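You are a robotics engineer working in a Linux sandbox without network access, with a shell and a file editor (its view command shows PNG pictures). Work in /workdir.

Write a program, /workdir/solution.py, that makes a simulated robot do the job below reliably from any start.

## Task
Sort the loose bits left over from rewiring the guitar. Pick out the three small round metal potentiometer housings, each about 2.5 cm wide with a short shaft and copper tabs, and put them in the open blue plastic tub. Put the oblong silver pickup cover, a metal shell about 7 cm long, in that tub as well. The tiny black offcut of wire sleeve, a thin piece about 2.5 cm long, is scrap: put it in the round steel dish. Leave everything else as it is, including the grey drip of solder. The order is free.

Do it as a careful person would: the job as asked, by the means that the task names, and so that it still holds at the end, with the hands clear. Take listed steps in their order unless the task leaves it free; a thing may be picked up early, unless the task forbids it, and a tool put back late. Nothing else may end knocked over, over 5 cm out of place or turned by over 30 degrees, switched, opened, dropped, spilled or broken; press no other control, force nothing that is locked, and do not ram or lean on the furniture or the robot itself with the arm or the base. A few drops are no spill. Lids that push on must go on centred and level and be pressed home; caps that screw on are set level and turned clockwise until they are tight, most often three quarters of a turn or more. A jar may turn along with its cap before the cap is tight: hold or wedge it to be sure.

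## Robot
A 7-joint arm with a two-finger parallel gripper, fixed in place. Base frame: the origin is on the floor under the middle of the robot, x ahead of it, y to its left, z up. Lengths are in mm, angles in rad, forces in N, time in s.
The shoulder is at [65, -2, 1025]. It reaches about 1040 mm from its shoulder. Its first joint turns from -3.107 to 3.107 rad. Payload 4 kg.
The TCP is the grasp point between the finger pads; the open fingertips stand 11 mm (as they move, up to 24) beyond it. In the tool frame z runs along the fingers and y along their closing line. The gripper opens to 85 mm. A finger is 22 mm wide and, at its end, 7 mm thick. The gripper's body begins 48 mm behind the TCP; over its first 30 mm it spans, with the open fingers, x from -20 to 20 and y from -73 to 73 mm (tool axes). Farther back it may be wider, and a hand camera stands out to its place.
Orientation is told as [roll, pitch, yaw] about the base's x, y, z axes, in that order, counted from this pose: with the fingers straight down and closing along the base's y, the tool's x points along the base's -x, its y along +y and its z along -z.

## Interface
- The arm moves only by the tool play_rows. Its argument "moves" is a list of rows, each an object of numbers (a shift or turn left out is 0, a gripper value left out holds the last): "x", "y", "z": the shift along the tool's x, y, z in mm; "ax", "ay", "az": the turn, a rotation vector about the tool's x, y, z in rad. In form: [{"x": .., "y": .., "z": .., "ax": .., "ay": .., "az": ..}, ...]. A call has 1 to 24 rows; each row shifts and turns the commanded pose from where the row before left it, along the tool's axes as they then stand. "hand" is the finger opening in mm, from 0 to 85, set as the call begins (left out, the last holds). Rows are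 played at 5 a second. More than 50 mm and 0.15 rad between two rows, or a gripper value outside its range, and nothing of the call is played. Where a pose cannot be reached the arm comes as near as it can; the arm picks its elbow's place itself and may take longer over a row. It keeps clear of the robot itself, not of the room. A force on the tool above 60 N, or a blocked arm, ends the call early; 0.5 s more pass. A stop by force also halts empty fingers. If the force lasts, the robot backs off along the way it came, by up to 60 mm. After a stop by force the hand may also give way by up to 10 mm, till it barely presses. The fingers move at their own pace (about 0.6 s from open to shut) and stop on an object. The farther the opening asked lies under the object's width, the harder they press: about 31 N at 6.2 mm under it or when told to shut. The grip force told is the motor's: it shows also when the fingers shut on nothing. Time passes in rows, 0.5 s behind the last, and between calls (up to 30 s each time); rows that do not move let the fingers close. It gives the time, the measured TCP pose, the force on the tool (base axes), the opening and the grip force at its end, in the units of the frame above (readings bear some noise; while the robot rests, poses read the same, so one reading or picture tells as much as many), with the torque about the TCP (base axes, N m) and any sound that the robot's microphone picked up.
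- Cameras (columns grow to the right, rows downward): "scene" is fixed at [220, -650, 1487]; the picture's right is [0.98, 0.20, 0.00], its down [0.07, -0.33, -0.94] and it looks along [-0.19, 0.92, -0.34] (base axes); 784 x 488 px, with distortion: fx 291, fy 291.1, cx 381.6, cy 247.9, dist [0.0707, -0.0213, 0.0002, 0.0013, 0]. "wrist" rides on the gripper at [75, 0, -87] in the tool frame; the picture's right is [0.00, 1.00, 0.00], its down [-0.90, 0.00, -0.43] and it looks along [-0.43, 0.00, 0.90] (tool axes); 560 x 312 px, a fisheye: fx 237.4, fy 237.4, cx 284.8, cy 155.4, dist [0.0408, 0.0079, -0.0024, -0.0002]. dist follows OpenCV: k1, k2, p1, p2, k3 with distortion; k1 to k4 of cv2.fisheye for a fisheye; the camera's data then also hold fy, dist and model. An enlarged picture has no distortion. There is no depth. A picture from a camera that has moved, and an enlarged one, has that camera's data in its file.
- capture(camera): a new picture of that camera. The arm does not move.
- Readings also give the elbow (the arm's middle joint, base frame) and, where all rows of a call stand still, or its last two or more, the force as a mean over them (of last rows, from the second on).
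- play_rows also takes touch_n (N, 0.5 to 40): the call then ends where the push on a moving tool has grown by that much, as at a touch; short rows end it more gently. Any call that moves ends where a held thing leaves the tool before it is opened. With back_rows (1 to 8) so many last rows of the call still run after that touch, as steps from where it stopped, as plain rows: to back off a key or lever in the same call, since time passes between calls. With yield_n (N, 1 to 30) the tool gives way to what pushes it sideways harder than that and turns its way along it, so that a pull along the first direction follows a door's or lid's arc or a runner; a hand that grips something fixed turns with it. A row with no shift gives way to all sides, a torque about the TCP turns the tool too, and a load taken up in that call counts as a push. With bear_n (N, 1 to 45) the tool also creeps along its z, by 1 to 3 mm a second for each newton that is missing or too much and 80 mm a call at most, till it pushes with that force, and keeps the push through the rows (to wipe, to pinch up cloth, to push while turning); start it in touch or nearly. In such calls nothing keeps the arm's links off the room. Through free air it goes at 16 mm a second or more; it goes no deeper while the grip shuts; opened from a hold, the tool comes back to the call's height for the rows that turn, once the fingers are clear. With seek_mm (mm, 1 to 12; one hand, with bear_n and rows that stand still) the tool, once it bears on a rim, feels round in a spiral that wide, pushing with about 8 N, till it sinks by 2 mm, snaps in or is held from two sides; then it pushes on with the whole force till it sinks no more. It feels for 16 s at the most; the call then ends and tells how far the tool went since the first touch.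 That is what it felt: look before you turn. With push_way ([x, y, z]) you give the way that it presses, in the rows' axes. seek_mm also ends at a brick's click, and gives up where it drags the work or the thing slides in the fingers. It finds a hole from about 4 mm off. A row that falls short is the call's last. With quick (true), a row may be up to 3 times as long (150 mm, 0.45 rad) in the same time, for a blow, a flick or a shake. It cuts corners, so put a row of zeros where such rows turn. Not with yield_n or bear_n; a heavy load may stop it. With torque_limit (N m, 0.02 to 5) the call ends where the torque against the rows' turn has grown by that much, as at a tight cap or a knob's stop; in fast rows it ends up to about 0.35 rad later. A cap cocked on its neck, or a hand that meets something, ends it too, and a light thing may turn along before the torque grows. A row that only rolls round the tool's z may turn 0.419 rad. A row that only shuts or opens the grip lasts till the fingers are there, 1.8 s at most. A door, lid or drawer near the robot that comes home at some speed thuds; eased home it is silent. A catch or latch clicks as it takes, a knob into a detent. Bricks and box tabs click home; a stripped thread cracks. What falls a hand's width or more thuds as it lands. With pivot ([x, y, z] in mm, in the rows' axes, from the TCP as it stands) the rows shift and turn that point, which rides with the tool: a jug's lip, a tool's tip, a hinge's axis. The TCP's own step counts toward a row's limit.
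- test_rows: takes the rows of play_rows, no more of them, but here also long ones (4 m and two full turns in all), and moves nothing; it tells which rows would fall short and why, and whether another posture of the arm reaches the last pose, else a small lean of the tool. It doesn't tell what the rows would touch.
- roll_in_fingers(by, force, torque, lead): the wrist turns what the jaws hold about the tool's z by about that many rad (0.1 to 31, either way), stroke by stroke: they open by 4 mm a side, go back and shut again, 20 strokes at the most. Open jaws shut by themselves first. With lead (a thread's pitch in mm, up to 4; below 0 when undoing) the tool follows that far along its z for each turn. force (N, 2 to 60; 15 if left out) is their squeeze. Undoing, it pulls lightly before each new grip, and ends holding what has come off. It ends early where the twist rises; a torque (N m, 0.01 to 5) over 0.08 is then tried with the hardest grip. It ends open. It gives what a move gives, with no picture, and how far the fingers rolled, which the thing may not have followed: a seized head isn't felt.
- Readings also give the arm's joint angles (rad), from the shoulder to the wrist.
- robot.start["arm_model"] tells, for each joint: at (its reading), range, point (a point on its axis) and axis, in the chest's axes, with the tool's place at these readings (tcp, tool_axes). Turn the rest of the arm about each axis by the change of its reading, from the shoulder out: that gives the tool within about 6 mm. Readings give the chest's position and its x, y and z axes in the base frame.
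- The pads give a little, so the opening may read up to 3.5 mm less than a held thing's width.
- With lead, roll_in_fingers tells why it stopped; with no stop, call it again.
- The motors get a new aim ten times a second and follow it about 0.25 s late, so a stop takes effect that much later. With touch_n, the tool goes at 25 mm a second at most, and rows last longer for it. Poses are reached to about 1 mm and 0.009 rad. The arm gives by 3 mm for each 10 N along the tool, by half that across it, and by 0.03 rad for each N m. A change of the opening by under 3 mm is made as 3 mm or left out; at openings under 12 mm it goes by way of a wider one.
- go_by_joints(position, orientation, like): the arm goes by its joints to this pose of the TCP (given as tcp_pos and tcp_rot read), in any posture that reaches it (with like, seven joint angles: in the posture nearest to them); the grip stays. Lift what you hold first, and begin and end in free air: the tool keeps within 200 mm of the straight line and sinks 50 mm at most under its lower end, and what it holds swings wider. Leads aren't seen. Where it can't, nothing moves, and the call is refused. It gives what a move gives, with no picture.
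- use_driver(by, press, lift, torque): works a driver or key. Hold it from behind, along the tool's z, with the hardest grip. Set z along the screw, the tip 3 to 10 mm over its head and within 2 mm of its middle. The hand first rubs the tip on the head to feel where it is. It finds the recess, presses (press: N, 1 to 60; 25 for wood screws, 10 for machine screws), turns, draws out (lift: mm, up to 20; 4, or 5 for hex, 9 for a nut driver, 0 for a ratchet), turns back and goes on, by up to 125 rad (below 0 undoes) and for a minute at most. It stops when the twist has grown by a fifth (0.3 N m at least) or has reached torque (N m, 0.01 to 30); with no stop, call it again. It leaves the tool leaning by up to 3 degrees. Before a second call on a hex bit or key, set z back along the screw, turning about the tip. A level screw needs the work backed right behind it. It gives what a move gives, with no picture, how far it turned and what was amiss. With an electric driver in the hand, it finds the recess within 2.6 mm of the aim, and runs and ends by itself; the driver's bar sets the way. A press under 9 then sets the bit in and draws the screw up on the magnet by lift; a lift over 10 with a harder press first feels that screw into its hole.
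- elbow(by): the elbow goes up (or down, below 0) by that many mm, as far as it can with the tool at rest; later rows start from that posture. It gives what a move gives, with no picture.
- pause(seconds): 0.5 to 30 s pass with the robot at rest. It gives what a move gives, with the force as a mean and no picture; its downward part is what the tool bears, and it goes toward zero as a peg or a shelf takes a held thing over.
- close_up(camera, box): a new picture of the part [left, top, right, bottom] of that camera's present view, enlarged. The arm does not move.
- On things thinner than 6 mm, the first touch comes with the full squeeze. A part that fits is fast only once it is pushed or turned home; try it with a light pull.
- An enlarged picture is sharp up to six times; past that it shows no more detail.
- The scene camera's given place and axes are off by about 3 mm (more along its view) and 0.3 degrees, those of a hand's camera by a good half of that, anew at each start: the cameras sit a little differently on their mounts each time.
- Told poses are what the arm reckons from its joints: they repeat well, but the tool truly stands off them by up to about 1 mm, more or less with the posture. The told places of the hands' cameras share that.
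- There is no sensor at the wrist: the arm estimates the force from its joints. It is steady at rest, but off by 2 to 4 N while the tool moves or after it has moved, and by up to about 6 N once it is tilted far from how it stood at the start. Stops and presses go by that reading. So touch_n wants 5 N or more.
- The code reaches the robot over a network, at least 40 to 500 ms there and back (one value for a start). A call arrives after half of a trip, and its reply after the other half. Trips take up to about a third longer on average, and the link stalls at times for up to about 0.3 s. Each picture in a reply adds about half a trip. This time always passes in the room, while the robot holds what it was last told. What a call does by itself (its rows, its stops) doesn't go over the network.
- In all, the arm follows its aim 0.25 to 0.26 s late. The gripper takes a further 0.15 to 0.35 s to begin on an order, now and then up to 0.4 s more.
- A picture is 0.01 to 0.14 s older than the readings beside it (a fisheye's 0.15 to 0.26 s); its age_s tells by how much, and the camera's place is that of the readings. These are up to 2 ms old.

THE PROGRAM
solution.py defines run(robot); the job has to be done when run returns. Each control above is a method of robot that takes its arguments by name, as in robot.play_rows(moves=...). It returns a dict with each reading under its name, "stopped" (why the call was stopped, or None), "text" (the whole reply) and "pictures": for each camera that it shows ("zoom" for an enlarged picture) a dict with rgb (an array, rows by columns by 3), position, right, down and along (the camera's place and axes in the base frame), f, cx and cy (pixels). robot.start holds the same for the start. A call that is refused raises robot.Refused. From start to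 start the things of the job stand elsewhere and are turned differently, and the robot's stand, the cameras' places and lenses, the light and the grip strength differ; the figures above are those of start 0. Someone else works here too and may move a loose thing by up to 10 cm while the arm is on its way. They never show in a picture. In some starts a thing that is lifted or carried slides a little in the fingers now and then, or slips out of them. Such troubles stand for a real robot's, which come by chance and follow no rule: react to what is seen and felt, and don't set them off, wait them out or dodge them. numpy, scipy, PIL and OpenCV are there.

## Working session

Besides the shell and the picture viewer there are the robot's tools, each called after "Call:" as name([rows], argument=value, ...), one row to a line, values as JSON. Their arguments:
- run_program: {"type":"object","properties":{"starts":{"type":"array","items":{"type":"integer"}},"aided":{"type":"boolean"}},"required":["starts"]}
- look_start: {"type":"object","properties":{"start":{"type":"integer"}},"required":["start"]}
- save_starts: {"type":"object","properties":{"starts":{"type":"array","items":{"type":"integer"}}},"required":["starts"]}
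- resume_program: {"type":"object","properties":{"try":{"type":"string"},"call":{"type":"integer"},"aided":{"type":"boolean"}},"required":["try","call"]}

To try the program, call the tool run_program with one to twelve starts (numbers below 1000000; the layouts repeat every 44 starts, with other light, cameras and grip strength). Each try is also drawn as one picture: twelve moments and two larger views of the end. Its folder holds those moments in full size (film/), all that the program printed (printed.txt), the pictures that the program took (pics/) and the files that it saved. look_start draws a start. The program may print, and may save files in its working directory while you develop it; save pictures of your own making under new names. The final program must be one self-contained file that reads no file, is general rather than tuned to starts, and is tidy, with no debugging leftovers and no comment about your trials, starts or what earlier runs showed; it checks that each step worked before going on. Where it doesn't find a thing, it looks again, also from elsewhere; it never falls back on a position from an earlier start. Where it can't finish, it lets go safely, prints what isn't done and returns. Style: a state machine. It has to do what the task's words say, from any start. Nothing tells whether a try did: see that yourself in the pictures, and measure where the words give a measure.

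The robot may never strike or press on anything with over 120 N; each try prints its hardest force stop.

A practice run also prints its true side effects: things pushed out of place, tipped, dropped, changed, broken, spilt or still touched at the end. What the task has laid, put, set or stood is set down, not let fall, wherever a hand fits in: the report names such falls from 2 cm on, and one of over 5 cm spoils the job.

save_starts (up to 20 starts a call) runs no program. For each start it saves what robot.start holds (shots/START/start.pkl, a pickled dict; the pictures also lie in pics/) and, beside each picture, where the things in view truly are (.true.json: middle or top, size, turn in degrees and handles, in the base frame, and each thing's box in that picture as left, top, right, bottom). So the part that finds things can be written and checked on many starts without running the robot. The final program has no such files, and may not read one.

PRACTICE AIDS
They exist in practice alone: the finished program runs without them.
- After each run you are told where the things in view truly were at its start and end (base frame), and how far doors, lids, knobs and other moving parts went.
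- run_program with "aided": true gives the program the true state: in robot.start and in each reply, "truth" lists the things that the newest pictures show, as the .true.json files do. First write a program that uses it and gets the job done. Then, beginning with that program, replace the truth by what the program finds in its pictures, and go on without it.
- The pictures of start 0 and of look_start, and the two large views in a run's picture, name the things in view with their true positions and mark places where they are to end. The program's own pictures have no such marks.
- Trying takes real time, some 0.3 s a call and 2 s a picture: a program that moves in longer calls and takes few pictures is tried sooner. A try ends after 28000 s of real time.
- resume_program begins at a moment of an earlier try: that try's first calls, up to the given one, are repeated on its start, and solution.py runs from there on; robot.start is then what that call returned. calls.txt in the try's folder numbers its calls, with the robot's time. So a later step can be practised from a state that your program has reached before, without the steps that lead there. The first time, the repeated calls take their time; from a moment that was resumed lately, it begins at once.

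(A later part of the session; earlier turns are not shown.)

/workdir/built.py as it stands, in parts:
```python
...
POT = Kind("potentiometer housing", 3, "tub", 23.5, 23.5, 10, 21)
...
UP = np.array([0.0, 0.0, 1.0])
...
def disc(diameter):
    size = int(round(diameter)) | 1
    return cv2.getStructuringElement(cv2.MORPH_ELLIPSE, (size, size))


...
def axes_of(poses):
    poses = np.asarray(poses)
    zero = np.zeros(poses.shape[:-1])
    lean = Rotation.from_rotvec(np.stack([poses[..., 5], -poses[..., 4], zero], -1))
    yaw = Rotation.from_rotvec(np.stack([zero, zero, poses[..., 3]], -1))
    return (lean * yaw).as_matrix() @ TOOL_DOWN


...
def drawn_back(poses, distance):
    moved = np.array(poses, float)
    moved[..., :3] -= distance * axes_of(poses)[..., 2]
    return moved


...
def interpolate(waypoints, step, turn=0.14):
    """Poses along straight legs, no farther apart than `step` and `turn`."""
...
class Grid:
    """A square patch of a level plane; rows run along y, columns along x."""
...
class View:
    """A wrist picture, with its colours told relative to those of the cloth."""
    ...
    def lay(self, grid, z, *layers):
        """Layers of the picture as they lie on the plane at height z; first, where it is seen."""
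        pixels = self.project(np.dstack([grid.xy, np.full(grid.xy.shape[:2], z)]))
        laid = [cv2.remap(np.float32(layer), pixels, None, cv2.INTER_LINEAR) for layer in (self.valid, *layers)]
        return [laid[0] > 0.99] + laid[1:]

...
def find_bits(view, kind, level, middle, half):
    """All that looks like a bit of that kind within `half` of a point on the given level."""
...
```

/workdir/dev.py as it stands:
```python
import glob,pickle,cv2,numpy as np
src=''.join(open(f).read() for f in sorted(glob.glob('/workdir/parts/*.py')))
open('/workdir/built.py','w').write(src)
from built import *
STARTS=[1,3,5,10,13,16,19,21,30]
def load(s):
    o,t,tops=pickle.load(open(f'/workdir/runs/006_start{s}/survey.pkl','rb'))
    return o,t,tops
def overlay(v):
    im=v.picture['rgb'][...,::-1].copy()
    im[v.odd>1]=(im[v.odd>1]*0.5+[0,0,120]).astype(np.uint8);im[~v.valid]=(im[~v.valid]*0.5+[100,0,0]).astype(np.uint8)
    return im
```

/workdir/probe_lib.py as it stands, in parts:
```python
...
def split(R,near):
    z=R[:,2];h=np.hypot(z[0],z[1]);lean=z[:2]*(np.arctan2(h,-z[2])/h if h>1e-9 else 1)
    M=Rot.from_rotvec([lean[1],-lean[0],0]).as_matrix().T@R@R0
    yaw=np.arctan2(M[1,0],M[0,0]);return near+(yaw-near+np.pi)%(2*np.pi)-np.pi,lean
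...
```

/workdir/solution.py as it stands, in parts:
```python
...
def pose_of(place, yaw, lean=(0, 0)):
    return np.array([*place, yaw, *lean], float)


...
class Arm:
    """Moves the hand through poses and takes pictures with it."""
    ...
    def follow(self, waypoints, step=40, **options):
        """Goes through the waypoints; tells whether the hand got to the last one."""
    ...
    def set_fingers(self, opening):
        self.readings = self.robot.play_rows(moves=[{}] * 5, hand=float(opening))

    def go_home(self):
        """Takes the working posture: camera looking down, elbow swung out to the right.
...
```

View /workdir/runs/008_start44/film.png

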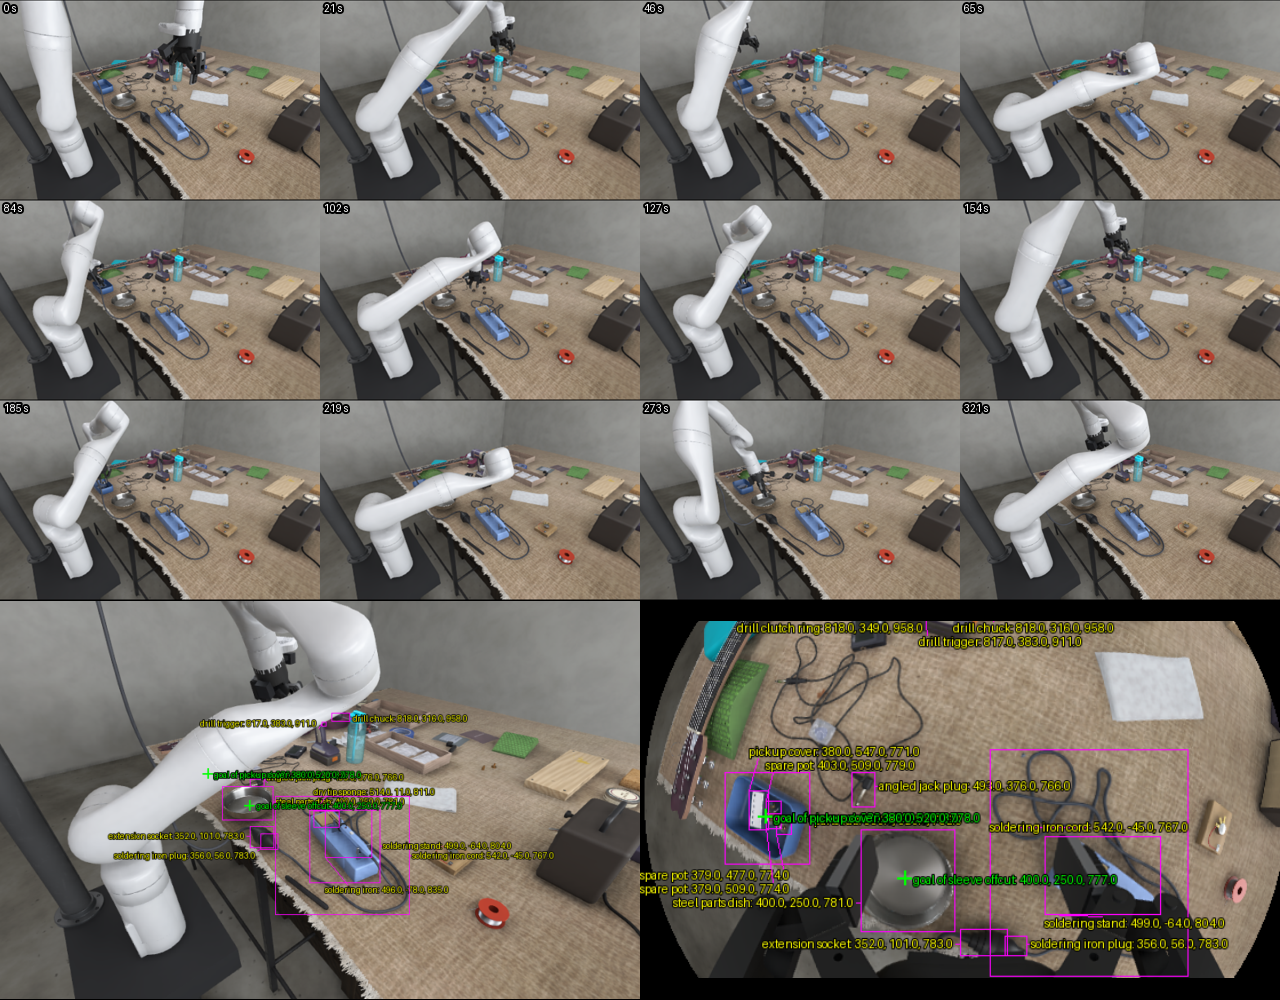

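```bash
cd /workdir && for s in 45 47; do echo "#### $s"; grep -v '^stopped stopped in row [0-9]*: the force on the tool changed\|^test\|^eased\|== choose' runs/008_start$s/log.txt | sed 's/stopped in row.*as the tool got/T/' | cut -c1-330; done
```

```text
#### 45
== prepare 0.0 0
== survey 11.1 0
tub [329. 521.] 4.71
dish [349. 257.] 2.61
level 757.9000000000001 [('pickup', [597.0, 218.0]), ('potent', [663.0, 132.0]), ('potent', [655.0, 259.0]), ('sleeve', [645.0, 37.0])]
== inspect 32.8 18
path [[523.1, 188.0, 1060.0, -2.8, 0.4, 0.2]]
== approach 40.3 19
grasp pickup cover [596.6 217.7] 0.3 [595.56 216.39 781.44  -2.24   0.08   0.1 ] 42.0
path [[590.5, 210.1, 845.9, -2.2, 0.1, 0.1]]
near [596.7 216.5] 0.13
== pick 43.4 20
press [ 0.07  0.22  1.76 -0.   -0.    0.  ] [0.0, 0.1, 0.4] T
shut 28.7 34.4 [1.1, 1.3, 0.0]
lifted 28.7 35.1
== carry 54.0 21
path [[328.6, 545.7, 849.7, -2.4, 0.0, 0.0]]
vessel None 28.7 [0.719, 1.087, -1.002, 1.124, 0.876, 1.337, -0.824] [344.1, 237.0, 1224.9]
vessel high None
== set_down 61.1 23
press [ 0.    0.18  3.7  -0.    0.    0.01] [-0.2, 0.1, 0.9] T
== inspect 74.8 25
path [[585.0, 114.5, 1060.0, -2.9, 0.4, 0.1]]
== approach 79.3 26
grasp potentiometer housing [663.3 133. ] 0.3 [665.04 132.95 782.13  -0.02  -0.12   0.  ] 36.5
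path [[673.1, 132.8, 846.6, -0.0, -0.1, 0.0]]
near [664.5 130.5] 0.04
== pick 87.1 27
press [ 0.33  0.13  1.67 -0.   -0.    0.  ] [-1.3, 0.8, 0.5] T
shut 24.1 34.9 [-0.1, 1.4, -1.1]
lifted 24.1 34.8
== carry 97.7 28
path [[328.8, 481.7, 847.4, -1.6, 0.0, 0.0]]
vessel (0.9589987052222702, array([330.63801037, 552.75896019]), 1.570383430993241) 24.1 [0.56, 1.026, -1.066, 1.379, 0.908, 1.257, -0.113] [366.8, 182.0, 1247.8]
path [[330.8, 513.1, 847.4, -1.6, 0.0, 0.0]]
vessel None 24.1 [0.641, 1.066, -1.04, 1.239, 0.897, 1.314, -0.077] [358.2, 211.9, 1232.9]
vessel high (0.9493189737092176, array([328.16438148, 519.830086  ]), 4.713727377511441)
path [[328.3, 480.2, 847.4, -1.6, 0.0, 0.0]]
vessel (0.9702800940774, array([330.14095446, 550.4026876 ]), 1.574682414746105) 24.1 [0.557, 1.023, -1.066, 1.384, 0.908, 1.255, -0.12] [366.8, 181.0, 1248.9]
path [[330.4, 510.8, 847.4, -1.6, 0.0, 0.0]]
vessel None 24.1 [0.63, 1.061, -1.047, 1.257, 0.901, 1.306, -0.079] [359.9, 208.1, 1235.1]
vessel high (0.9579579579579579, array([329.29370311, 520.5552637 ]), 1.5693726582849308)
== set_down 115.5 34
press [ 0.27  0.73 14.25 -0.    0.   -0.  ] [0.2, 0.5, 1.4] T
== inspect 127.2 36
path [[581.8, 227.3, 1060.0, -2.7, 0.4, 0.2]]
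== approach 131.2 37
grasp potentiometer housing [655.5 259.1] 2.5 [650.7  258.67 783.39  -3.06   0.5    0.04] 36.5
path [[619.7, 256.0, 840.4, -3.1, 0.5, 0.0]]
near [656.8 258.6] 0.11
== pick 134.2 38
press [-0.05  0.24  1.81  0.    0.    0.  ] [-0.5, 1.5, 0.2] T
shut 24.1 34.8 [0.0, 1.6, -0.9]
lifted 24.1 34.6
== carry 144.9 39
path [[340.0, 508.5, 848.9, -3.4, 0.4, -0.1]]
vessel None 24.1 [0.991, 0.892, -0.545, 1.344, 0.895, 1.196, -2.066] [243.0, 268.8, 1291.9]
vessel high (0.9050009295408068, array([331.12470448, 523.31160577]), 1.574049433985238)
== set_down 151.7 41
press [ 1.17  0.16 21.75  0.01  0.    0.  ] [-0.5, 0.8, -1.1] T
== inspect 162.9 43
path [[564.9, 31.8, 1060.0, -3.1, 0.4, 0.0]]
== approach 167.4 44
grasp sleeve offcut [645.3  36.8] 3.5 [645.93  36.92 783.86  -2.95   0.25   0.05] 25.567203530790316
path [[630.1, 33.9, 846.8, -3.0, 0.2, 0.0]]
moved?
== inspect 170.2 45
path [[565.5, 31.8, 1060.0, -3.1, 0.4, 0.0]]
== approach 172.9 46
grasp sleeve offcut [644.8  37.6] 4.5 [645.45  37.69 783.86  -2.95   0.25   0.05] 25.567203530790316
path [[629.6, 34.7, 846.8, -3.0, 0.2, 0.0]]
moved?
== inspect 176.0 47
path [[565.0, 32.4, 1060.0, -3.1, 0.4, 0.0]]
== approach 178.7 48
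grasp sleeve offcut [644.8  37.3] 3.5 [645.43  37.45 783.86  -2.96   0.25   0.05] 25.567203530790316
path [[629.6, 34.5, 846.8, -3.0, 0.2, 0.0]]
moved?
== inspect 181.6 49
path [[565.0, 32.2, 1060.0, -3.1, 0.4, 0.0]]
== approach 184.4 50
grasp sleeve offcut [646.4  37.2] 2.9 [647.04  37.32 783.86  -3.     0.25   0.03] 25.567203530790316
path [[631.1, 35.1, 846.8, -3.0, 0.2, 0.0]]
moved?
== park 187.2 51
path [[430.0, 370.0, 1060.0, -2.4, 0.3, 0.3]]
path [[520.0, 200.0, 1060.0, -2.7, 0.4, 0.2]]
#### 47
== prepare 0.0 0
== survey 9.0 0
tub [332. 622.] 1.57
dish [352. 352.] 2.45
level 761.5999999999999 [('pickup', [782.0, 256.0]), ('potent', [702.0, 251.0]), ('potent', [532.0, 361.0]), ('potent', [547.0, 297.0]), ('sleeve', [657.0, 331.0])]
== inspect 30.4 18
path [[706.2, 229.0, 1060.0, -2.8, 0.4, 0.1]]
== approach 38.9 19
grasp pickup cover [782.4 255.5] 2.3 [781.29 249.61 786.48  -1.75   0.09   0.49] 42.0
path [[775.6, 219.0, 843.5, -1.8, 0.1, 0.5]]
near [780.2 256. ] 0.01
== pick 42.7 20
press [-0.41  0.37 -1.58 -0.01  0.   -0.  ] [0.6, -0.1, 0.6] T
shut 28.9 27.3 [0.6, -0.3, -0.3]
stopped stopped in row 6: the held thing left the tool; the commanded pose is now the measured one [774.7  223.6  845.3   -1.75   0.09   0.49] [0.5, -0.6, -1.2]
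lifted 0.0 21.6
== carry 53.6 21
path [[483.5, 410.4, 859.7, -1.8, 0.1, 0.5], [332.4, 597.3, 859.7, -1.6, -0.0, 0.2]]
vessel (0.8904464093163683, array([331.10085909, 620.99368346]), 1.5716251998219273) 0.0 [0.644, 1.084, -1.073, 1.211, 0.946, 1.089, -0.08] [360.9, 215.0, 1226.1]
== set_down 59.8 22
press [ 0.01 -0.35 -8.33  0.   -0.   -0.  ] [1.3, -0.6, -0.8] None
== inspect 74.0 24
path [[627.2, 221.8, 1060.0, -2.8, 0.4, 0.2]]
== approach 78.2 25
grasp potentiometer housing [701.6 251. ] 0.5 [700.3  248.1  786.64  -1.99   0.1    0.23] 36.5
path [[693.8, 233.4, 849.6, -2.0, 0.1, 0.2]]
near [701.2 251.5] 0.09
== pick 81.6 26
press [-0.73 -0.16 -1.54 -0.01 -0.   -0.01] [0.0, -0.2, 1.5] T
shut 24.0 26.4 [0.4, -0.9, 0.1]
lifted 24.0 26.5
== carry 92.5 27
path [[513.0, 370.1, 851.7, -2.0, 0.1, 0.2], [331.9, 664.2, 851.7, -1.6, -0.0, 0.1]]
stopped stopped in row 4: the held thing left the tool; the commanded pose is now the measured one [626.8  286.1  850.7   -1.98   0.11   0.23] [0.6, -0.7, 0.1]
lost? clock: 95.2
tcp_pos: [626.8, 286.1, 850.7]
tcp_rot: [0.012, 0.252, -1.981]
wrist_force: [0.6, -0.7, 0.1]
moment: [0.04, 0.17, -0.05]
finger_gap: 0.0
gripper_force: 20.1
joint angles: [-0.075, 1.07, -1.054, 1.274, 0.874, 1.044, 0.204]
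elbow: [425.0, -36.1, 1232.0]
joints allow a turn about the tool's z of: [4.363, -2.967]
chest position: [-0.1, 0.1, 1024.8]
chest axes: [[1.0, 0.0, 0.0], [0.0, 1.0, 0.0], [0.0, 0.0, 1.0]]
stopped in row 4: the held thing left the tool; the commanded pose is now the measured one
== inspect 95.2 28
path [[468.1, 312.3, 1060.0, -2.5, 0.4, 0.3]]
== approach 98.0 29
grasp potentiometer housing [531.6 361.3] 0.3 [531.68 359.62 785.83  -1.54  -0.     0.12] 36.5
path [[531.9, 351.5, 850.3, -1.5, -0.0, 0.1]]
near [531.1 361.8] 0.21
== pick 101.8 30
press [-0.29  0.1  -1.53 -0.01  0.01 -0.  ] [-0.2, -0.6, 1.7] T
shut 24.0 26.3 [0.2, 0.4, -0.3]
lifted 24.0 27.2
== carry 112.7 31
path [[331.1, 661.6, 850.9, -1.6, -0.0, 0.1]]
vessel None 24.0 [0.997, 1.258, -0.929, 0.522, 0.859, 1.491, 0.169] [282.9, 330.9, 1159.1]
vessel high None
== set_down 119.3 33
press [ 0.55  0.11  0.03 -0.01 -0.    0.  ] [0.0, 1.0, 1.0] T
== inspect 133.2 35
path [[478.6, 254.9, 1060.0, -2.6, 0.4, 0.2]]
== approach 137.1 36
grasp potentiometer housing [546.8 297.1] 1.8 [546.61 295.39 785.83  -1.71   0.02   0.12] 36.5
path [[545.5, 287.4, 850.3, -1.7, 0.0, 0.1]]
near [546.2 296.9] 0.09
== pick 140.6 37
press [ 0.26  0.14 -1.73 -0.    0.   -0.  ] [-0.5, 0.2, -0.5] T
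shut 23.5 27.4 [0.9, -0.5, 0.8]
lifted 23.2 27.0
== carry 151.5 38
path [[345.9, 633.7, 851.2, -3.1, 0.2, 0.0]]
vessel None 22.7 [1.066, 1.121, -0.553, 0.731, 0.703, 1.361, -1.47] [247.9, 326.9, 1211.0]
vessel high (0.9487006412419845, array([334.63348309, 622.21743091]), 4.713942616967957)
== set_down 158.5 40
press [ 1.34  0.22  4.73  0.   -0.   -0.  ] [-0.5, 0.5, 1.2] T
== inspect 172.2 42
path [[587.0, 292.0, 1060.0, -2.6, 0.4, 0.2]]
== approach 176.1 43
grasp sleeve offcut [656.7 330.2] 2.1 [656.91 326.75 788.25  -1.51  -0.03   0.5 ] 17.0
path [[658.7, 295.6, 845.3, -1.5, -0.0, 0.5]]
near [654.8 331. ] 0.48
== pick 180.1 44
press [ 0.07 -0.05 -1.35 -0.    0.   -0.  ] [0.1, -0.4, 0.8] T
shut 4.3 24.2 [0.7, -0.3, 0.2]
lifted 4.3 23.5
== carry 191.0 45
path [[350.6, 365.4, 847.8, -1.5, -0.0, 0.5]]
vessel None 4.3 [-0.061, 0.82, -1.047, 2.047, 0.829, 0.391, 0.232] [363.0, -27.0, 1316.1]
vessel high (0.9657781599312124, array([350.46193341, 352.86680557]), 0.42167788174095755)
== set_down 197.0 47
press [-0.61  0.73 10.51 -0.    0.01  0.  ] [-0.9, -0.8, 0.7] T
== park 209.4 49
path [[430.0, 370.0, 1060.0, -2.4, 0.3, 0.3]]
path [[520.0, 200.0, 1060.0, -2.7, 0.4, 0.2]]
```

```bash
cd /workdir && cat >> dev.py <<'E'
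def recs(run): return pickle.load(open(glob.glob(f'/workdir/runs/{run}/records.pkl')[0],'rb'))
def sheet(ims,cols=3,out='m1.png',h=None):
    ims=[cv2.resize(i,(int(i.shape[1]*(h or 312)/i.shape[0]),h or 312),interpolation=cv2.INTER_AREA) for i in ims]
    w=max(i.shape[1] for i in ims); ims=[np.pad(i,((0,0),(0,w-i.shape[1]),(0,0))) for i in ims]
    while len(ims)%cols: ims.append(ims[0]*0)
    cv2.imwrite('/workdir/'+out,np.vstack([np.hstack(ims[i:i+cols]) for i in range(0,len(ims),cols)]))
def show(run,idx,cols=3,h=None,out='m1.png'):
    r=recs(run);ims=[]
    for i in idx:
        im=r[i][1]['rgb'][...,::-1].copy();cv2.putText(im,f'{i} {r[i][0]}',(5,18),0,0.6,(0,255,255),2);ims.append(im)
    sheet(ims,cols,out,h)
E
python3 -c "
from dev import *
show('008_start44',[21,22,23,28,29,30,49,50,56,57,58,62])
show('008_start45',[20,24,27,35,42,43,44,45],4,400,'m2.png')"
```

```text
(no output)
```

View /workdir/m1.png

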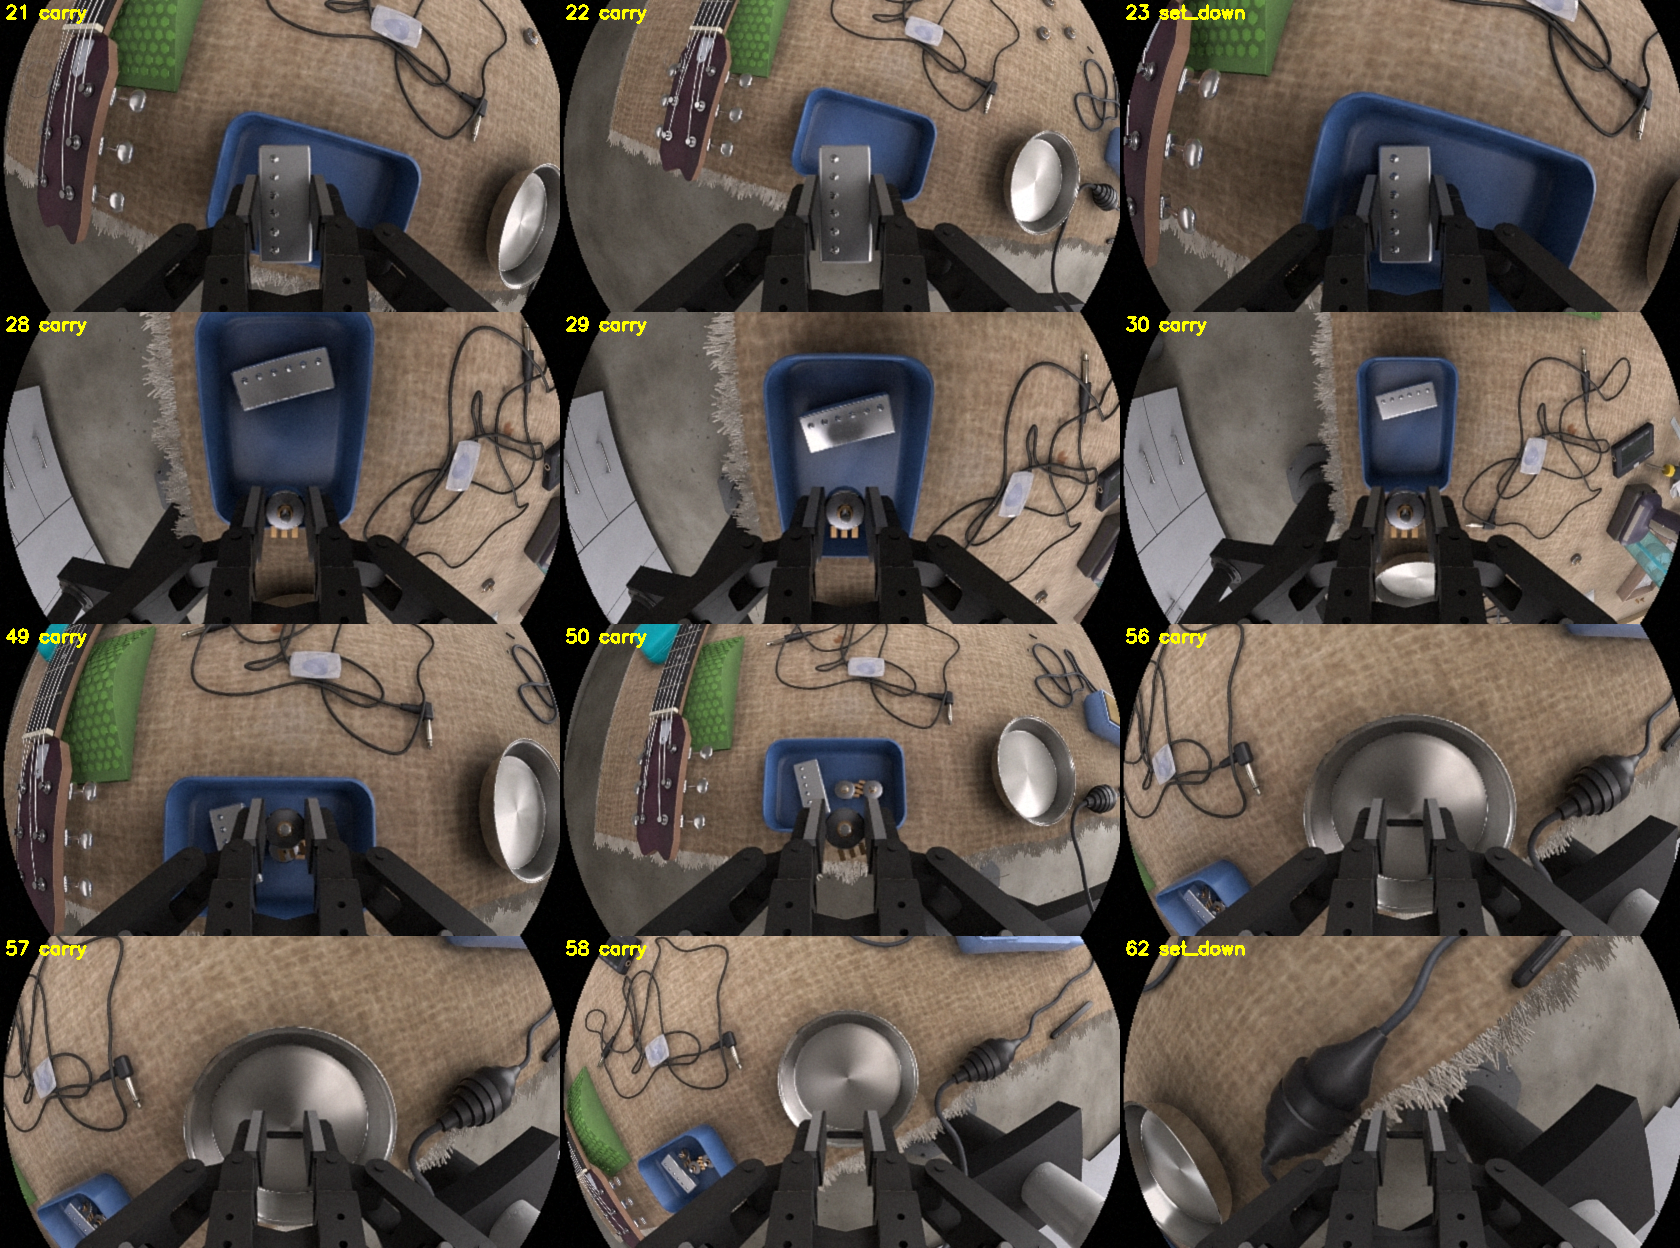

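View /workdir/m2.png

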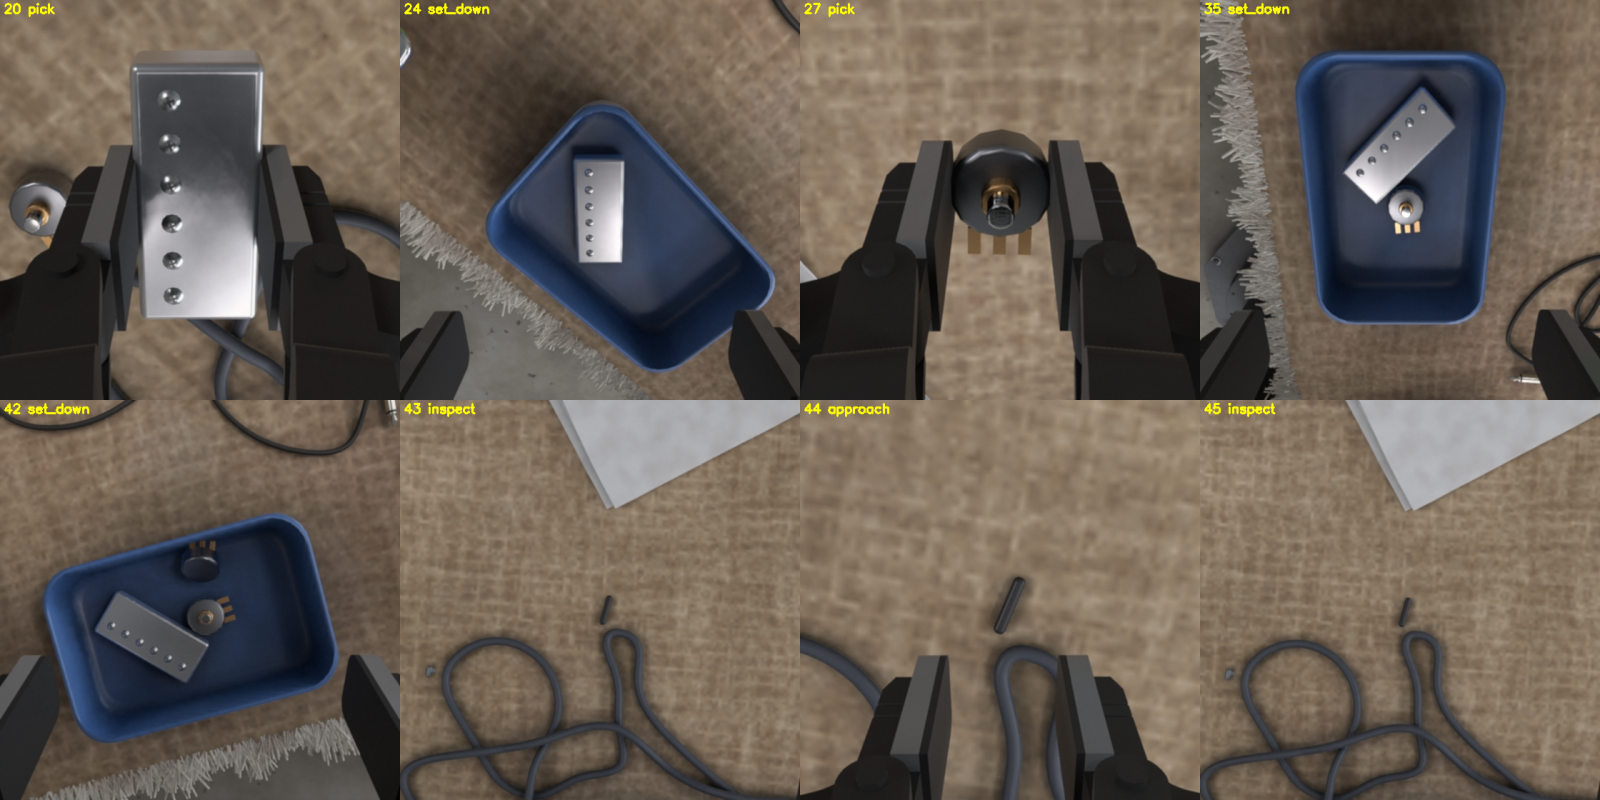

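```bash
cd /workdir && cat >> dev.py <<'E'
def view_of(r): return View(r[1],r[2],r[3],r[4])
def ortho(v,mid,half,z=760,cell=1):
    g=Grid(mid,half,cell);s,*c=v.lay(g,z,*v.picture['rgb'].transpose(2,0,1))
    return np.ascontiguousarray(np.uint8(np.dstack(c[::-1])*(0.5+0.5*s[...,None])))
E
python3 -c "
from dev import *
r=recs('008_start44');ims=[]
for i in (1,22,50,58,64):
    im=ortho(view_of(r[i]),(400,120),170,783);cv2.circle(im,(188,115),4,(0,0,255),-1);cv2.putText(im,str(i),(5,18),0,0.6,(0,255,255),2);ims.append(im)
sheet(ims,5,h=300)
r=recs('008_start45')
for i in range(18):
    v=view_of(r[i]);print(i,[(s.xy.round().tolist(),round(s.misfit,1)) for s in find_bits(v,POT,757.9,(520,216),60)])
"; ls runs/008_start44/film
```

```text
0 []
1 []
2 [([520.0, 219.0], np.float64(0.0))]
3 []
4 []
5 []
6 []
7 []
8 []
9 []
10 []
11 []
12 []
13 []
14 []
15 []
16 []
17 []
00_0s.png
01_21s.png
02_46s.png
03_65s.png
04_84s.png
05_102s.png
06_127s.png
07_154s.png
08_185s.png
09_219s.png
10_273s.png
11_321s.png
```

View /workdir/m1.png

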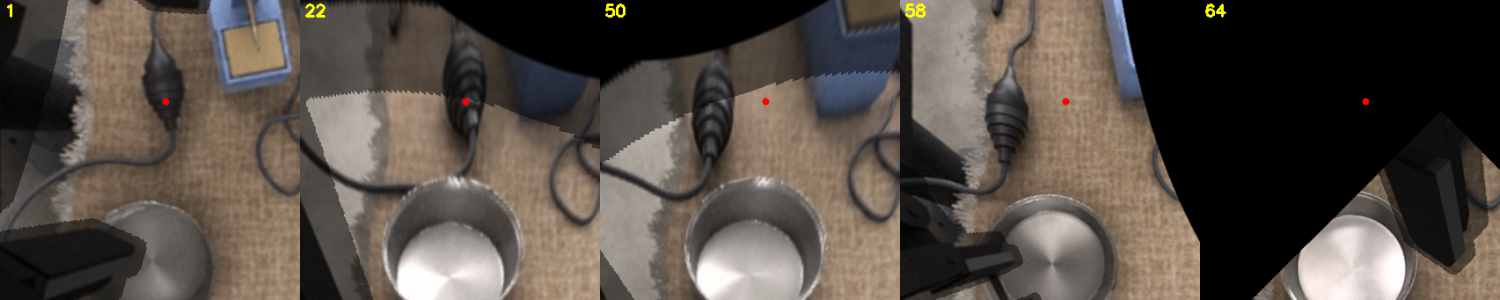

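```bash
cd /workdir && head -c 1500 runs/008_start44/calls.txt; echo; python3 -c "
import pickle,glob
f=sorted(glob.glob('shots/*/start.pkl'))[0];print(f)
s=pickle.load(open(f,'rb'));print(s['arm_model']);print(s.keys())"
```

```text
1 1.7 s play_rows
2 9.5 s go_by_joints
3 10.9 s play_rows
4 11.5 s capture
5 13.2 s play_rows
6 13.6 s capture
7 14.2 s close_up
8 16.2 s play_rows
9 16.6 s capture
10 18.1 s play_rows
11 18.5 s capture
12 19.1 s close_up
13 21.1 s play_rows
14 21.4 s capture
15 23.1 s play_rows
16 23.7 s capture
17 24.3 s close_up
18 26.5 s play_rows
19 26.9 s capture
20 28.6 s play_rows
21 28.9 s capture
22 29.5 s close_up
23 32.0 s play_rows
24 32.3 s capture
25 33.9 s play_rows
26 34.3 s capture
27 34.9 s close_up
28 37.4 s play_rows
29 37.8 s capture
30 39.4 s play_rows
31 39.8 s capture
32 40.3 s close_up
33 45.8 s test_rows
34 48.9 s play_rows
35 49.3 s close_up
36 50.1 s test_rows
37 52.8 s play_rows
38 53.1 s close_up
39 54.8 s play_rows
40 56.9 s play_rows
41 59.6 s play_rows
42 60.8 s play_rows
43 63.3 s play_rows
44 65.3 s play_rows
45 65.7 s close_up
46 67.0 s test_rows
47 72.8 s play_rows
48 73.1 s capture
49 75.1 s play_rows
50 75.5 s capture
51 78.3 s play_rows
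52 81.5 s play_rows
53 83.6 s play_rows
54 84.8 s play_rows
55 85.1 s capture
56 87.5 s play_rows
57 89.4 s play_rows
58 91.4 s play_rows
59 91.8 s close_up
60 92.8 s test_rows
61 96.0 s play_rows
62 96.4 s close_up
63 97.5 s test_rows
64 100.1 s play_rows
65 100.5 s close_up
66 102.1 s play_rows
67 104.0 s play_rows
68 106.5 s play_rows
69 107.7 s play_rows
70 110.2 s play_rows
71 112.2 s play_rows
72 112.6 s close_up
73 114.2 s test_rows
74 117.6 s play_rows
75 118.0 s capture
76 119.5 s test_rows
77 120.9 s play_rows
shots/0/start.pkl
{'at': [1.10514, 0.34994, -0.03892, 1.40202, 0.01361, 1.38998, 1.99788], 'range': [[-3.05433, 3.05433], [-2.19911, 2.19911], [-3.05433, 3.05433], [0.03491, 2.53073], [-3.05433, 3.05433], [-2.04204, 2.04204], [-3.05433, 3.05433]], 'point': [[60.0, 0.0, -128.4], [64.8, -2.4, 0.0], [102.9, 59.2, 197.6], [129.4, 126.3, 395.4], [208.5, 315.6, 358.0], [251.4, 410.5, 338.9], [251.3, 410.6, 171.4]], 'axis': [[0.0, 0.0, 1.0], [-0.8935, 0.449, 0.0], [-0.1539, -0.3063, -0.9394], [-0.9093, 0.4159, 0.0133], [-0.407, -0.8955, 0.1799], [-0.9104, 0.4138, 0.0], [0.0, 0.0, 1.0]], 'slides': [False, False, False, False, False, False, False], 'tcp': [251.3, 410.6, 29.4], 'tool_axes': [[-1.0, -0.0004, 0.0], [-0.0004, 1.0, 0.0], [0.0, 0.0, -1.0]]}
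dict_keys(['stopped', 'text', 'clock', 'tcp_pos', 'tcp_rot', 'wrist_force', 'moment', 'finger_gap', 'gripper_force', 'joint angles', 'elbow', 'chest position', 'chest axes', 'pictures', 'arm_model'])
```

View /workdir/runs/008_start44/film/04_84s.png

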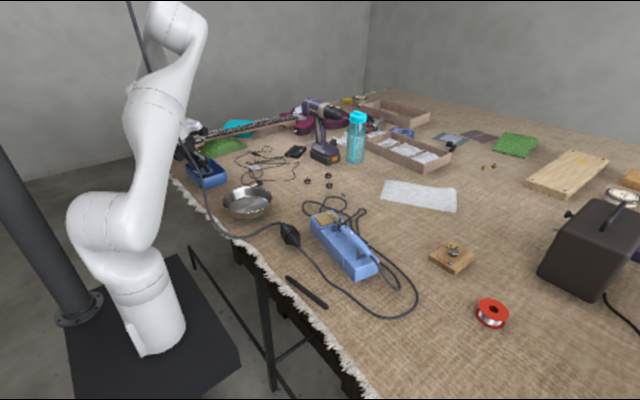

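```bash
cd /workdir && cat parts/[1-5]*.py > solution.py && cat >> solution.py <<'E'

def record(*a): pass
def log(*a): print(*a)
def run(robot):
    import pickle
    np.set_printoptions(suppress=True, linewidth=200, legacy="1.25")
    arm=Arm(robot);arm.set_fingers(85);arm.go_home()
    out=[]
    def note(tag):
        r=arm.readings;out.append((tag,arm.pose,r["joint angles"],r["elbow"],r["clock"]))
    def elbow(by):
        arm.readings=robot.elbow(by=by);note(f"elbow {by}");out.append(arm.readings["text"])
    note("home")
    P=[pose_of((728,248,1060),-2,(.25,.57)),pose_of((550,250,1060),-2,(.25,.57)),pose_of((450,200,1060),-3.1,(.6,0)),pose_of((600,100,1060),0,(0,0)),pose_of((600,100,1060),-4.5,(0,0)),pose_of((450,100,1060),-2.9,(.43,.11))]
    for p in P: arm.follow([p]);note("move")
    elbow(-80);elbow(-80);elbow(-80)
    for p in P: arm.follow([p]);note("move")
    elbow(100)
    pickle.dump((out,robot.start["arm_model"],robot.start["chest position"]),open("elbow.pkl","wb"))
E
```

```text
(no output)
```

Call:
run_program(starts=[45])

```text
start 45: the program ran to its end; ended at 70 s after 22 calls; force stops 0; side effects: none; picture: runs/009_start45/film.png
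truly, at the start (base frame, mm): spare pot middle [656.0, 257.0, 770.0], turned -85.0 degrees; parts tub middle [330.0, 520.0, 782.0], turned -90.0 degrees; spare pot middle [520.0, 216.0, 770.0], turned -7.0 degrees; spare pot middle [664.0, 131.0, 770.0], turned 87.0 degrees; pickup cover middle [597.0, 216.0, 767.0], turned 51.0 degrees; steel parts dish middle [350.0, 250.0, 781.0], turned 180.0 degrees; dry tip sponge middle [464.0, 12.0, 811.0], turned 169.0 degrees; soldering iron middle [447.0, -78.0, 835.0], turned -11.0 degrees; extension socket middle [368.0, 65.0, 783.0], turned -10.0 degrees; soldering iron plug middle [360.0, 21.0, 783.0], turned -10.0 degrees; soldering stand middle [449.0, -64.0, 804.0], turned 169.0 degrees; soldering iron cord middle [497.0, -52.0, 767.0]; marker pen cap middle [284.0, -81.0, 767.0], turned -172.0 degrees; drill chuck middle [768.0, 317.0, 958.0], turned to 0.0 degrees (shut 0.0, open 360.0); marker pen middle [290.0, -127.0, 766.0], turned -172.0 degrees
truly, at the end (base frame, mm): spare pot middle [656.0, 257.0, 770.0], turned -85.0 degrees; parts tub middle [330.0, 520.0, 782.0], turned -90.0 degrees; spare pot middle [520.0, 216.0, 770.0], turned -7.0 degrees; spare pot middle [664.0, 131.0, 770.0], turned 87.0 degrees; pickup cover middle [597.0, 216.0, 767.0], turned 51.0 degrees; steel parts dish middle [350.0, 250.0, 781.0], turned 180.0 degrees; dry tip sponge middle [464.0, 12.0, 811.0], turned 169.0 degrees; extension socket middle [368.0, 65.0, 783.0], turned -10.0 degrees; soldering iron plug middle [360.0, 21.0, 783.0], turned -10.0 degrees; soldering iron middle [447.0, -78.0, 835.0], turned -11.0 degrees; soldering stand middle [449.0, -64.0, 804.0], turned 169.0 degrees; soldering iron cord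 middle [497.0, -52.0, 767.0]; marker pen cap middle [284.0, -81.0, 767.0], turned -172.0 degrees; angled jack plug middle [443.0, 376.0, 766.0], turned 85.0 degrees; drill chuck middle [768.0, 317.0, 958.0], turned to 0.0 degrees (shut 0.0, open 360.0); marker pen middle [290.0, -127.0, 766.0], turned -172.0 degrees
truly, parts that move: drill chuck turns from 0 (shut) to 360 (open) degrees: 0 at the start, 0 to 0 on the way, 0 at the end; drill clutch ring turns from 0 (shut) to 180 (open) degrees: 0 at the start, 0 to 0 on the way, 0 at the end; drill trigger slides from 0 (shut) to 7 (open) mm: -0 at the start, -0 to -0 on the way, -0 at the end
```

```bash
cd /workdir && cat runs/009_start45/printed.txt; cat > t7.py <<'E'
from dev import *
np.set_printoptions(suppress=True, linewidth=200, precision=2)
out,M,chest=pickle.load(open('runs/009_start45/elbow.pkl','rb'))
S=np.array([60,0,1025.])
def swivel(pose,E):
    W=drawn_back(pose,310)[:3];u=(W-S)/np.linalg.norm(W-S)
    right=np.cross(u,UP);right/=np.linalg.norm(right);up=np.cross(right,u)
    return np.degrees(np.arctan2((E-S)@right,(E-S)@up))
def fk(q):
    R=np.eye(3);t=np.zeros(3);P=[];A=[]
    for a,p,ax,qq in zip(M['at'],M['point'],M['axis'],q):
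        p=np.array(p);ax=np.array(ax)
        P.append(R@p+t);A.append(R@ax)
        r=Rotation.from_rotvec(ax*(qq-a)).as_matrix()
        t=t+R@(p-r@p);R=R@r
    return R@M['tcp']+t+chest,R@np.array(M['tool_axes']).T,np.array(P)+chest,np.array(A)
def step(q,pose):
    for _ in range(4):
        x,R,P,A=fk(q)
        J=np.vstack([np.cross(A,x-P).T/1000,A.T])
        e=np.r_[(pose[:3]-x)/1000,Rotation.from_matrix(axes_of(pose)@R.T).as_rotvec()]
        q=q+np.linalg.pinv(J)@e
    return q
prev=None
for o in out:
    if isinstance(o,str): print('   ',o.split('\n')[-1][:200]);continue
    tag,pose,q,E,t=o
    print(tag,t,pose,np.array(q),E,round(swivel(pose,np.array(E))))
    if tag=='move':
        qq=np.array(prev[2])
        for p in interpolate([prev[1],pose],10,0.03): qq=step(qq,p)
        print('      minnorm',qq,round(swivel(pose,fk(qq)[2][3])))
    prev=o
E
python3 t7.py
```

```text
home 11.1 [ 449.5    99.7  1060.5    -2.88    0.43    0.11] [-1.21  0.36 -1.82  1.95  0.61  0.93 -0.58] [99.2, -139.0, 1420.0] 30
move 13.9 [ 729.9   247.1  1061.4    -2.      0.25    0.57] [-0.25  1.08 -1.48  0.85  0.83  1.27  0.51] [414.0, -101.0, 1228.9] 75
      minnorm [-0.25  1.08 -1.48  0.85  0.83  1.27  0.51] 76
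move 15.8 [ 548.7   250.2  1059.4    -2.      0.25    0.57] [-0.59  0.87 -1.61  1.6   0.78  0.96  0.14] [316.0, -187.0, 1302.2] 65
      minnorm [-0.59  0.87 -1.61  1.6   0.77  0.96  0.14] 65
move 19.3 [ 451.1  200.1 1061.3   -3.1    0.6    0. ] [-0.39  0.12 -1.22  1.95  0.74  0.84 -1.18] [96.9, -26.0, 1443.1] 9
      minnorm [-0.4   0.12 -1.23  1.95  0.75  0.84 -1.18] 9
move 26.4 [ 599.9    99.5  1060.4    -0.01    0.      0.  ] [-0.29  0.94 -1.49  0.97  1.    1.85  2.4 ] [379.9, -106.0, 1277.0] 71
      minnorm [-0.29  0.99 -1.61  0.97  1.09  1.91  2.36] 78
move 34.6 [ 599.7   99.5 1060.3   -4.5    0.    -0. ] [-0.09  0.66 -0.61  0.98  0.36  1.59 -1.76] [311.9, -29.1, 1360.0] 26
      minnorm [-0.09  0.66 -0.61  0.98  0.36  1.59 -1.77] 26
move 38.8 [ 450.    100.5  1060.4    -2.9     0.43    0.11] [-0.99 -0.1  -1.11  1.95 -0.2   0.8   0.21] [26.0, 36.1, 1442.9] -9
      minnorm [-0.98 -0.1  -1.1   1.95 -0.19  0.8   0.2 ] -9
elbow -80 39.7 [ 450.    100.6  1060.3    -2.9     0.43    0.11] [-0.99 -0.1  -1.11  1.95 -0.2   0.8   0.2 ] [26.0, 36.1, 1442.9] -9
    chest axes: [[1.0, 0.0, 0.0], [0.0, 1.0, 0.0], [0.0, 0.0, 1.0]]
elbow -80 40.6 [ 450.    100.6  1060.3    -2.9     0.43    0.11] [-0.99 -0.1  -1.11  1.95 -0.2   0.8   0.2 ] [26.0, 36.1, 1442.9] -9
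    chest axes: [[1.0, 0.0, 0.0], [0.0, 1.0, 0.0], [0.0, 0.0, 1.0]]
elbow -80 41.6 [ 450.    100.6  1060.3    -2.9     0.43    0.11] [-0.99 -0.1  -1.11  1.95 -0.2   0.8   0.2 ] [26.0, 36.1, 1442.9] -9
    chest axes: [[1.0, 0.0, 0.0], [0.0, 1.0, 0.0], [0.0, 0.0, 1.0]]
move 44.6 [ 727.8   249.3  1058.5    -2.      0.24    0.57] [-0.21  0.97 -1.15  0.85  0.5   1.19  0.64] [394.1, -82.0, 1268.0] 57
      minnorm [-0.21  0.97 -1.16  0.85  0.51  1.19  0.63] 58
move 46.6 [ 549.7   248.5  1058.7    -2.      0.25    0.57] [-0.57  0.67 -1.32  1.59  0.39  0.83  0.45] [268.9, -146.0, 1360.1] 46
      minnorm [-0.57  0.66 -1.32  1.59  0.39  0.83  0.45] 46
move 50.0 [ 450.6  200.1 1060.5   -3.1    0.6    0. ] [-0.13  0.06 -0.91  1.96  0.66  0.79 -1.11] [79.8, -10.9, 1445.0] 4
      minnorm [-0.15  0.06 -0.92  1.96  0.66  0.79 -1.11] 4
move 57.1 [ 599.7    99.9  1060.1    -0.      0.     -0.01] [-0.28  0.89 -1.37  0.97  0.9   1.8   2.44] [367.9, -99.0, 1294.1] 64
      minnorm [-0.28  0.89 -1.36  0.97  0.89  1.79  2.44] 63
move 65.4 [ 599.6  100.  1060.2   -4.5    0.     0. ] [-0.03  0.63 -0.46  0.98  0.26  1.58 -1.71] [305.9, -13.9, 1366.0] 20
      minnorm [-0.03  0.63 -0.45  0.99  0.26  1.57 -1.7 ] 19
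move 69.3 [ 450.5    98.9  1059.8    -2.9     0.43    0.11] [-0.65 -0.06 -0.83  1.95 -0.1   0.8   0.11] [30.8, 13.0, 1443.9] -4
      minnorm [-0.65 -0.06 -0.83  1.95 -0.1   0.79  0.11] -4
elbow 100 70.2 [ 450.6    99.   1059.7    -2.9     0.43    0.11] [-0.65 -0.06 -0.83  1.95 -0.1   0.8   0.11] [31.0, 11.8, 1444.9] -4
    chest axes: [[1.0, 0.0, 0.0], [0.0, 1.0, 0.0], [0.0, 0.0, 1.0]]
```

```bash
cd /workdir
python3 -c "
from dev import *
ims=[]
for run,idx in (('008_start45',[24,35,42]),('008_start44',[52]),('008_start47',[41,48])):
  r=recs(run)
  for i in idx:
    v=view_of(r[i]);im=v.picture['rgb'][...,::-1].copy()
    w=np.uint8(np.clip((v.warm+1.8)/2*255,0,255))
    if i==48: w=np.uint8(np.clip(cv2.morphologyEx(v.light,cv2.MORPH_BLACKHAT,disc(21))*255,0,255))
    print(run,i,v.cloth,np.percentile(v.warm[v.warm<-.6],[5,50,95]) if i!=48 else '')
    ims+=[im,cv2.applyColorMap(w,cv2.COLORMAP_JET)]
sheet(ims,4,h=380)"
```

```text
008_start45 24 0.31787967681884766 [-1.25615108 -0.86080408 -0.62392468]
008_start45 35 0.31138062477111816 [-1.23242595 -0.90301025 -0.61980042]
008_start45 42 0.3149428367614746 [-1.25735592 -0.94035089 -0.73647578]
008_start44 52 0.3381803035736084 [-1.19823856 -0.90688109 -0.72980523]
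008_start47 41 0.5260567665100098 [-1.24374698 -0.93123853 -0.75482726]
008_start47 48 0.5357189178466797 
```

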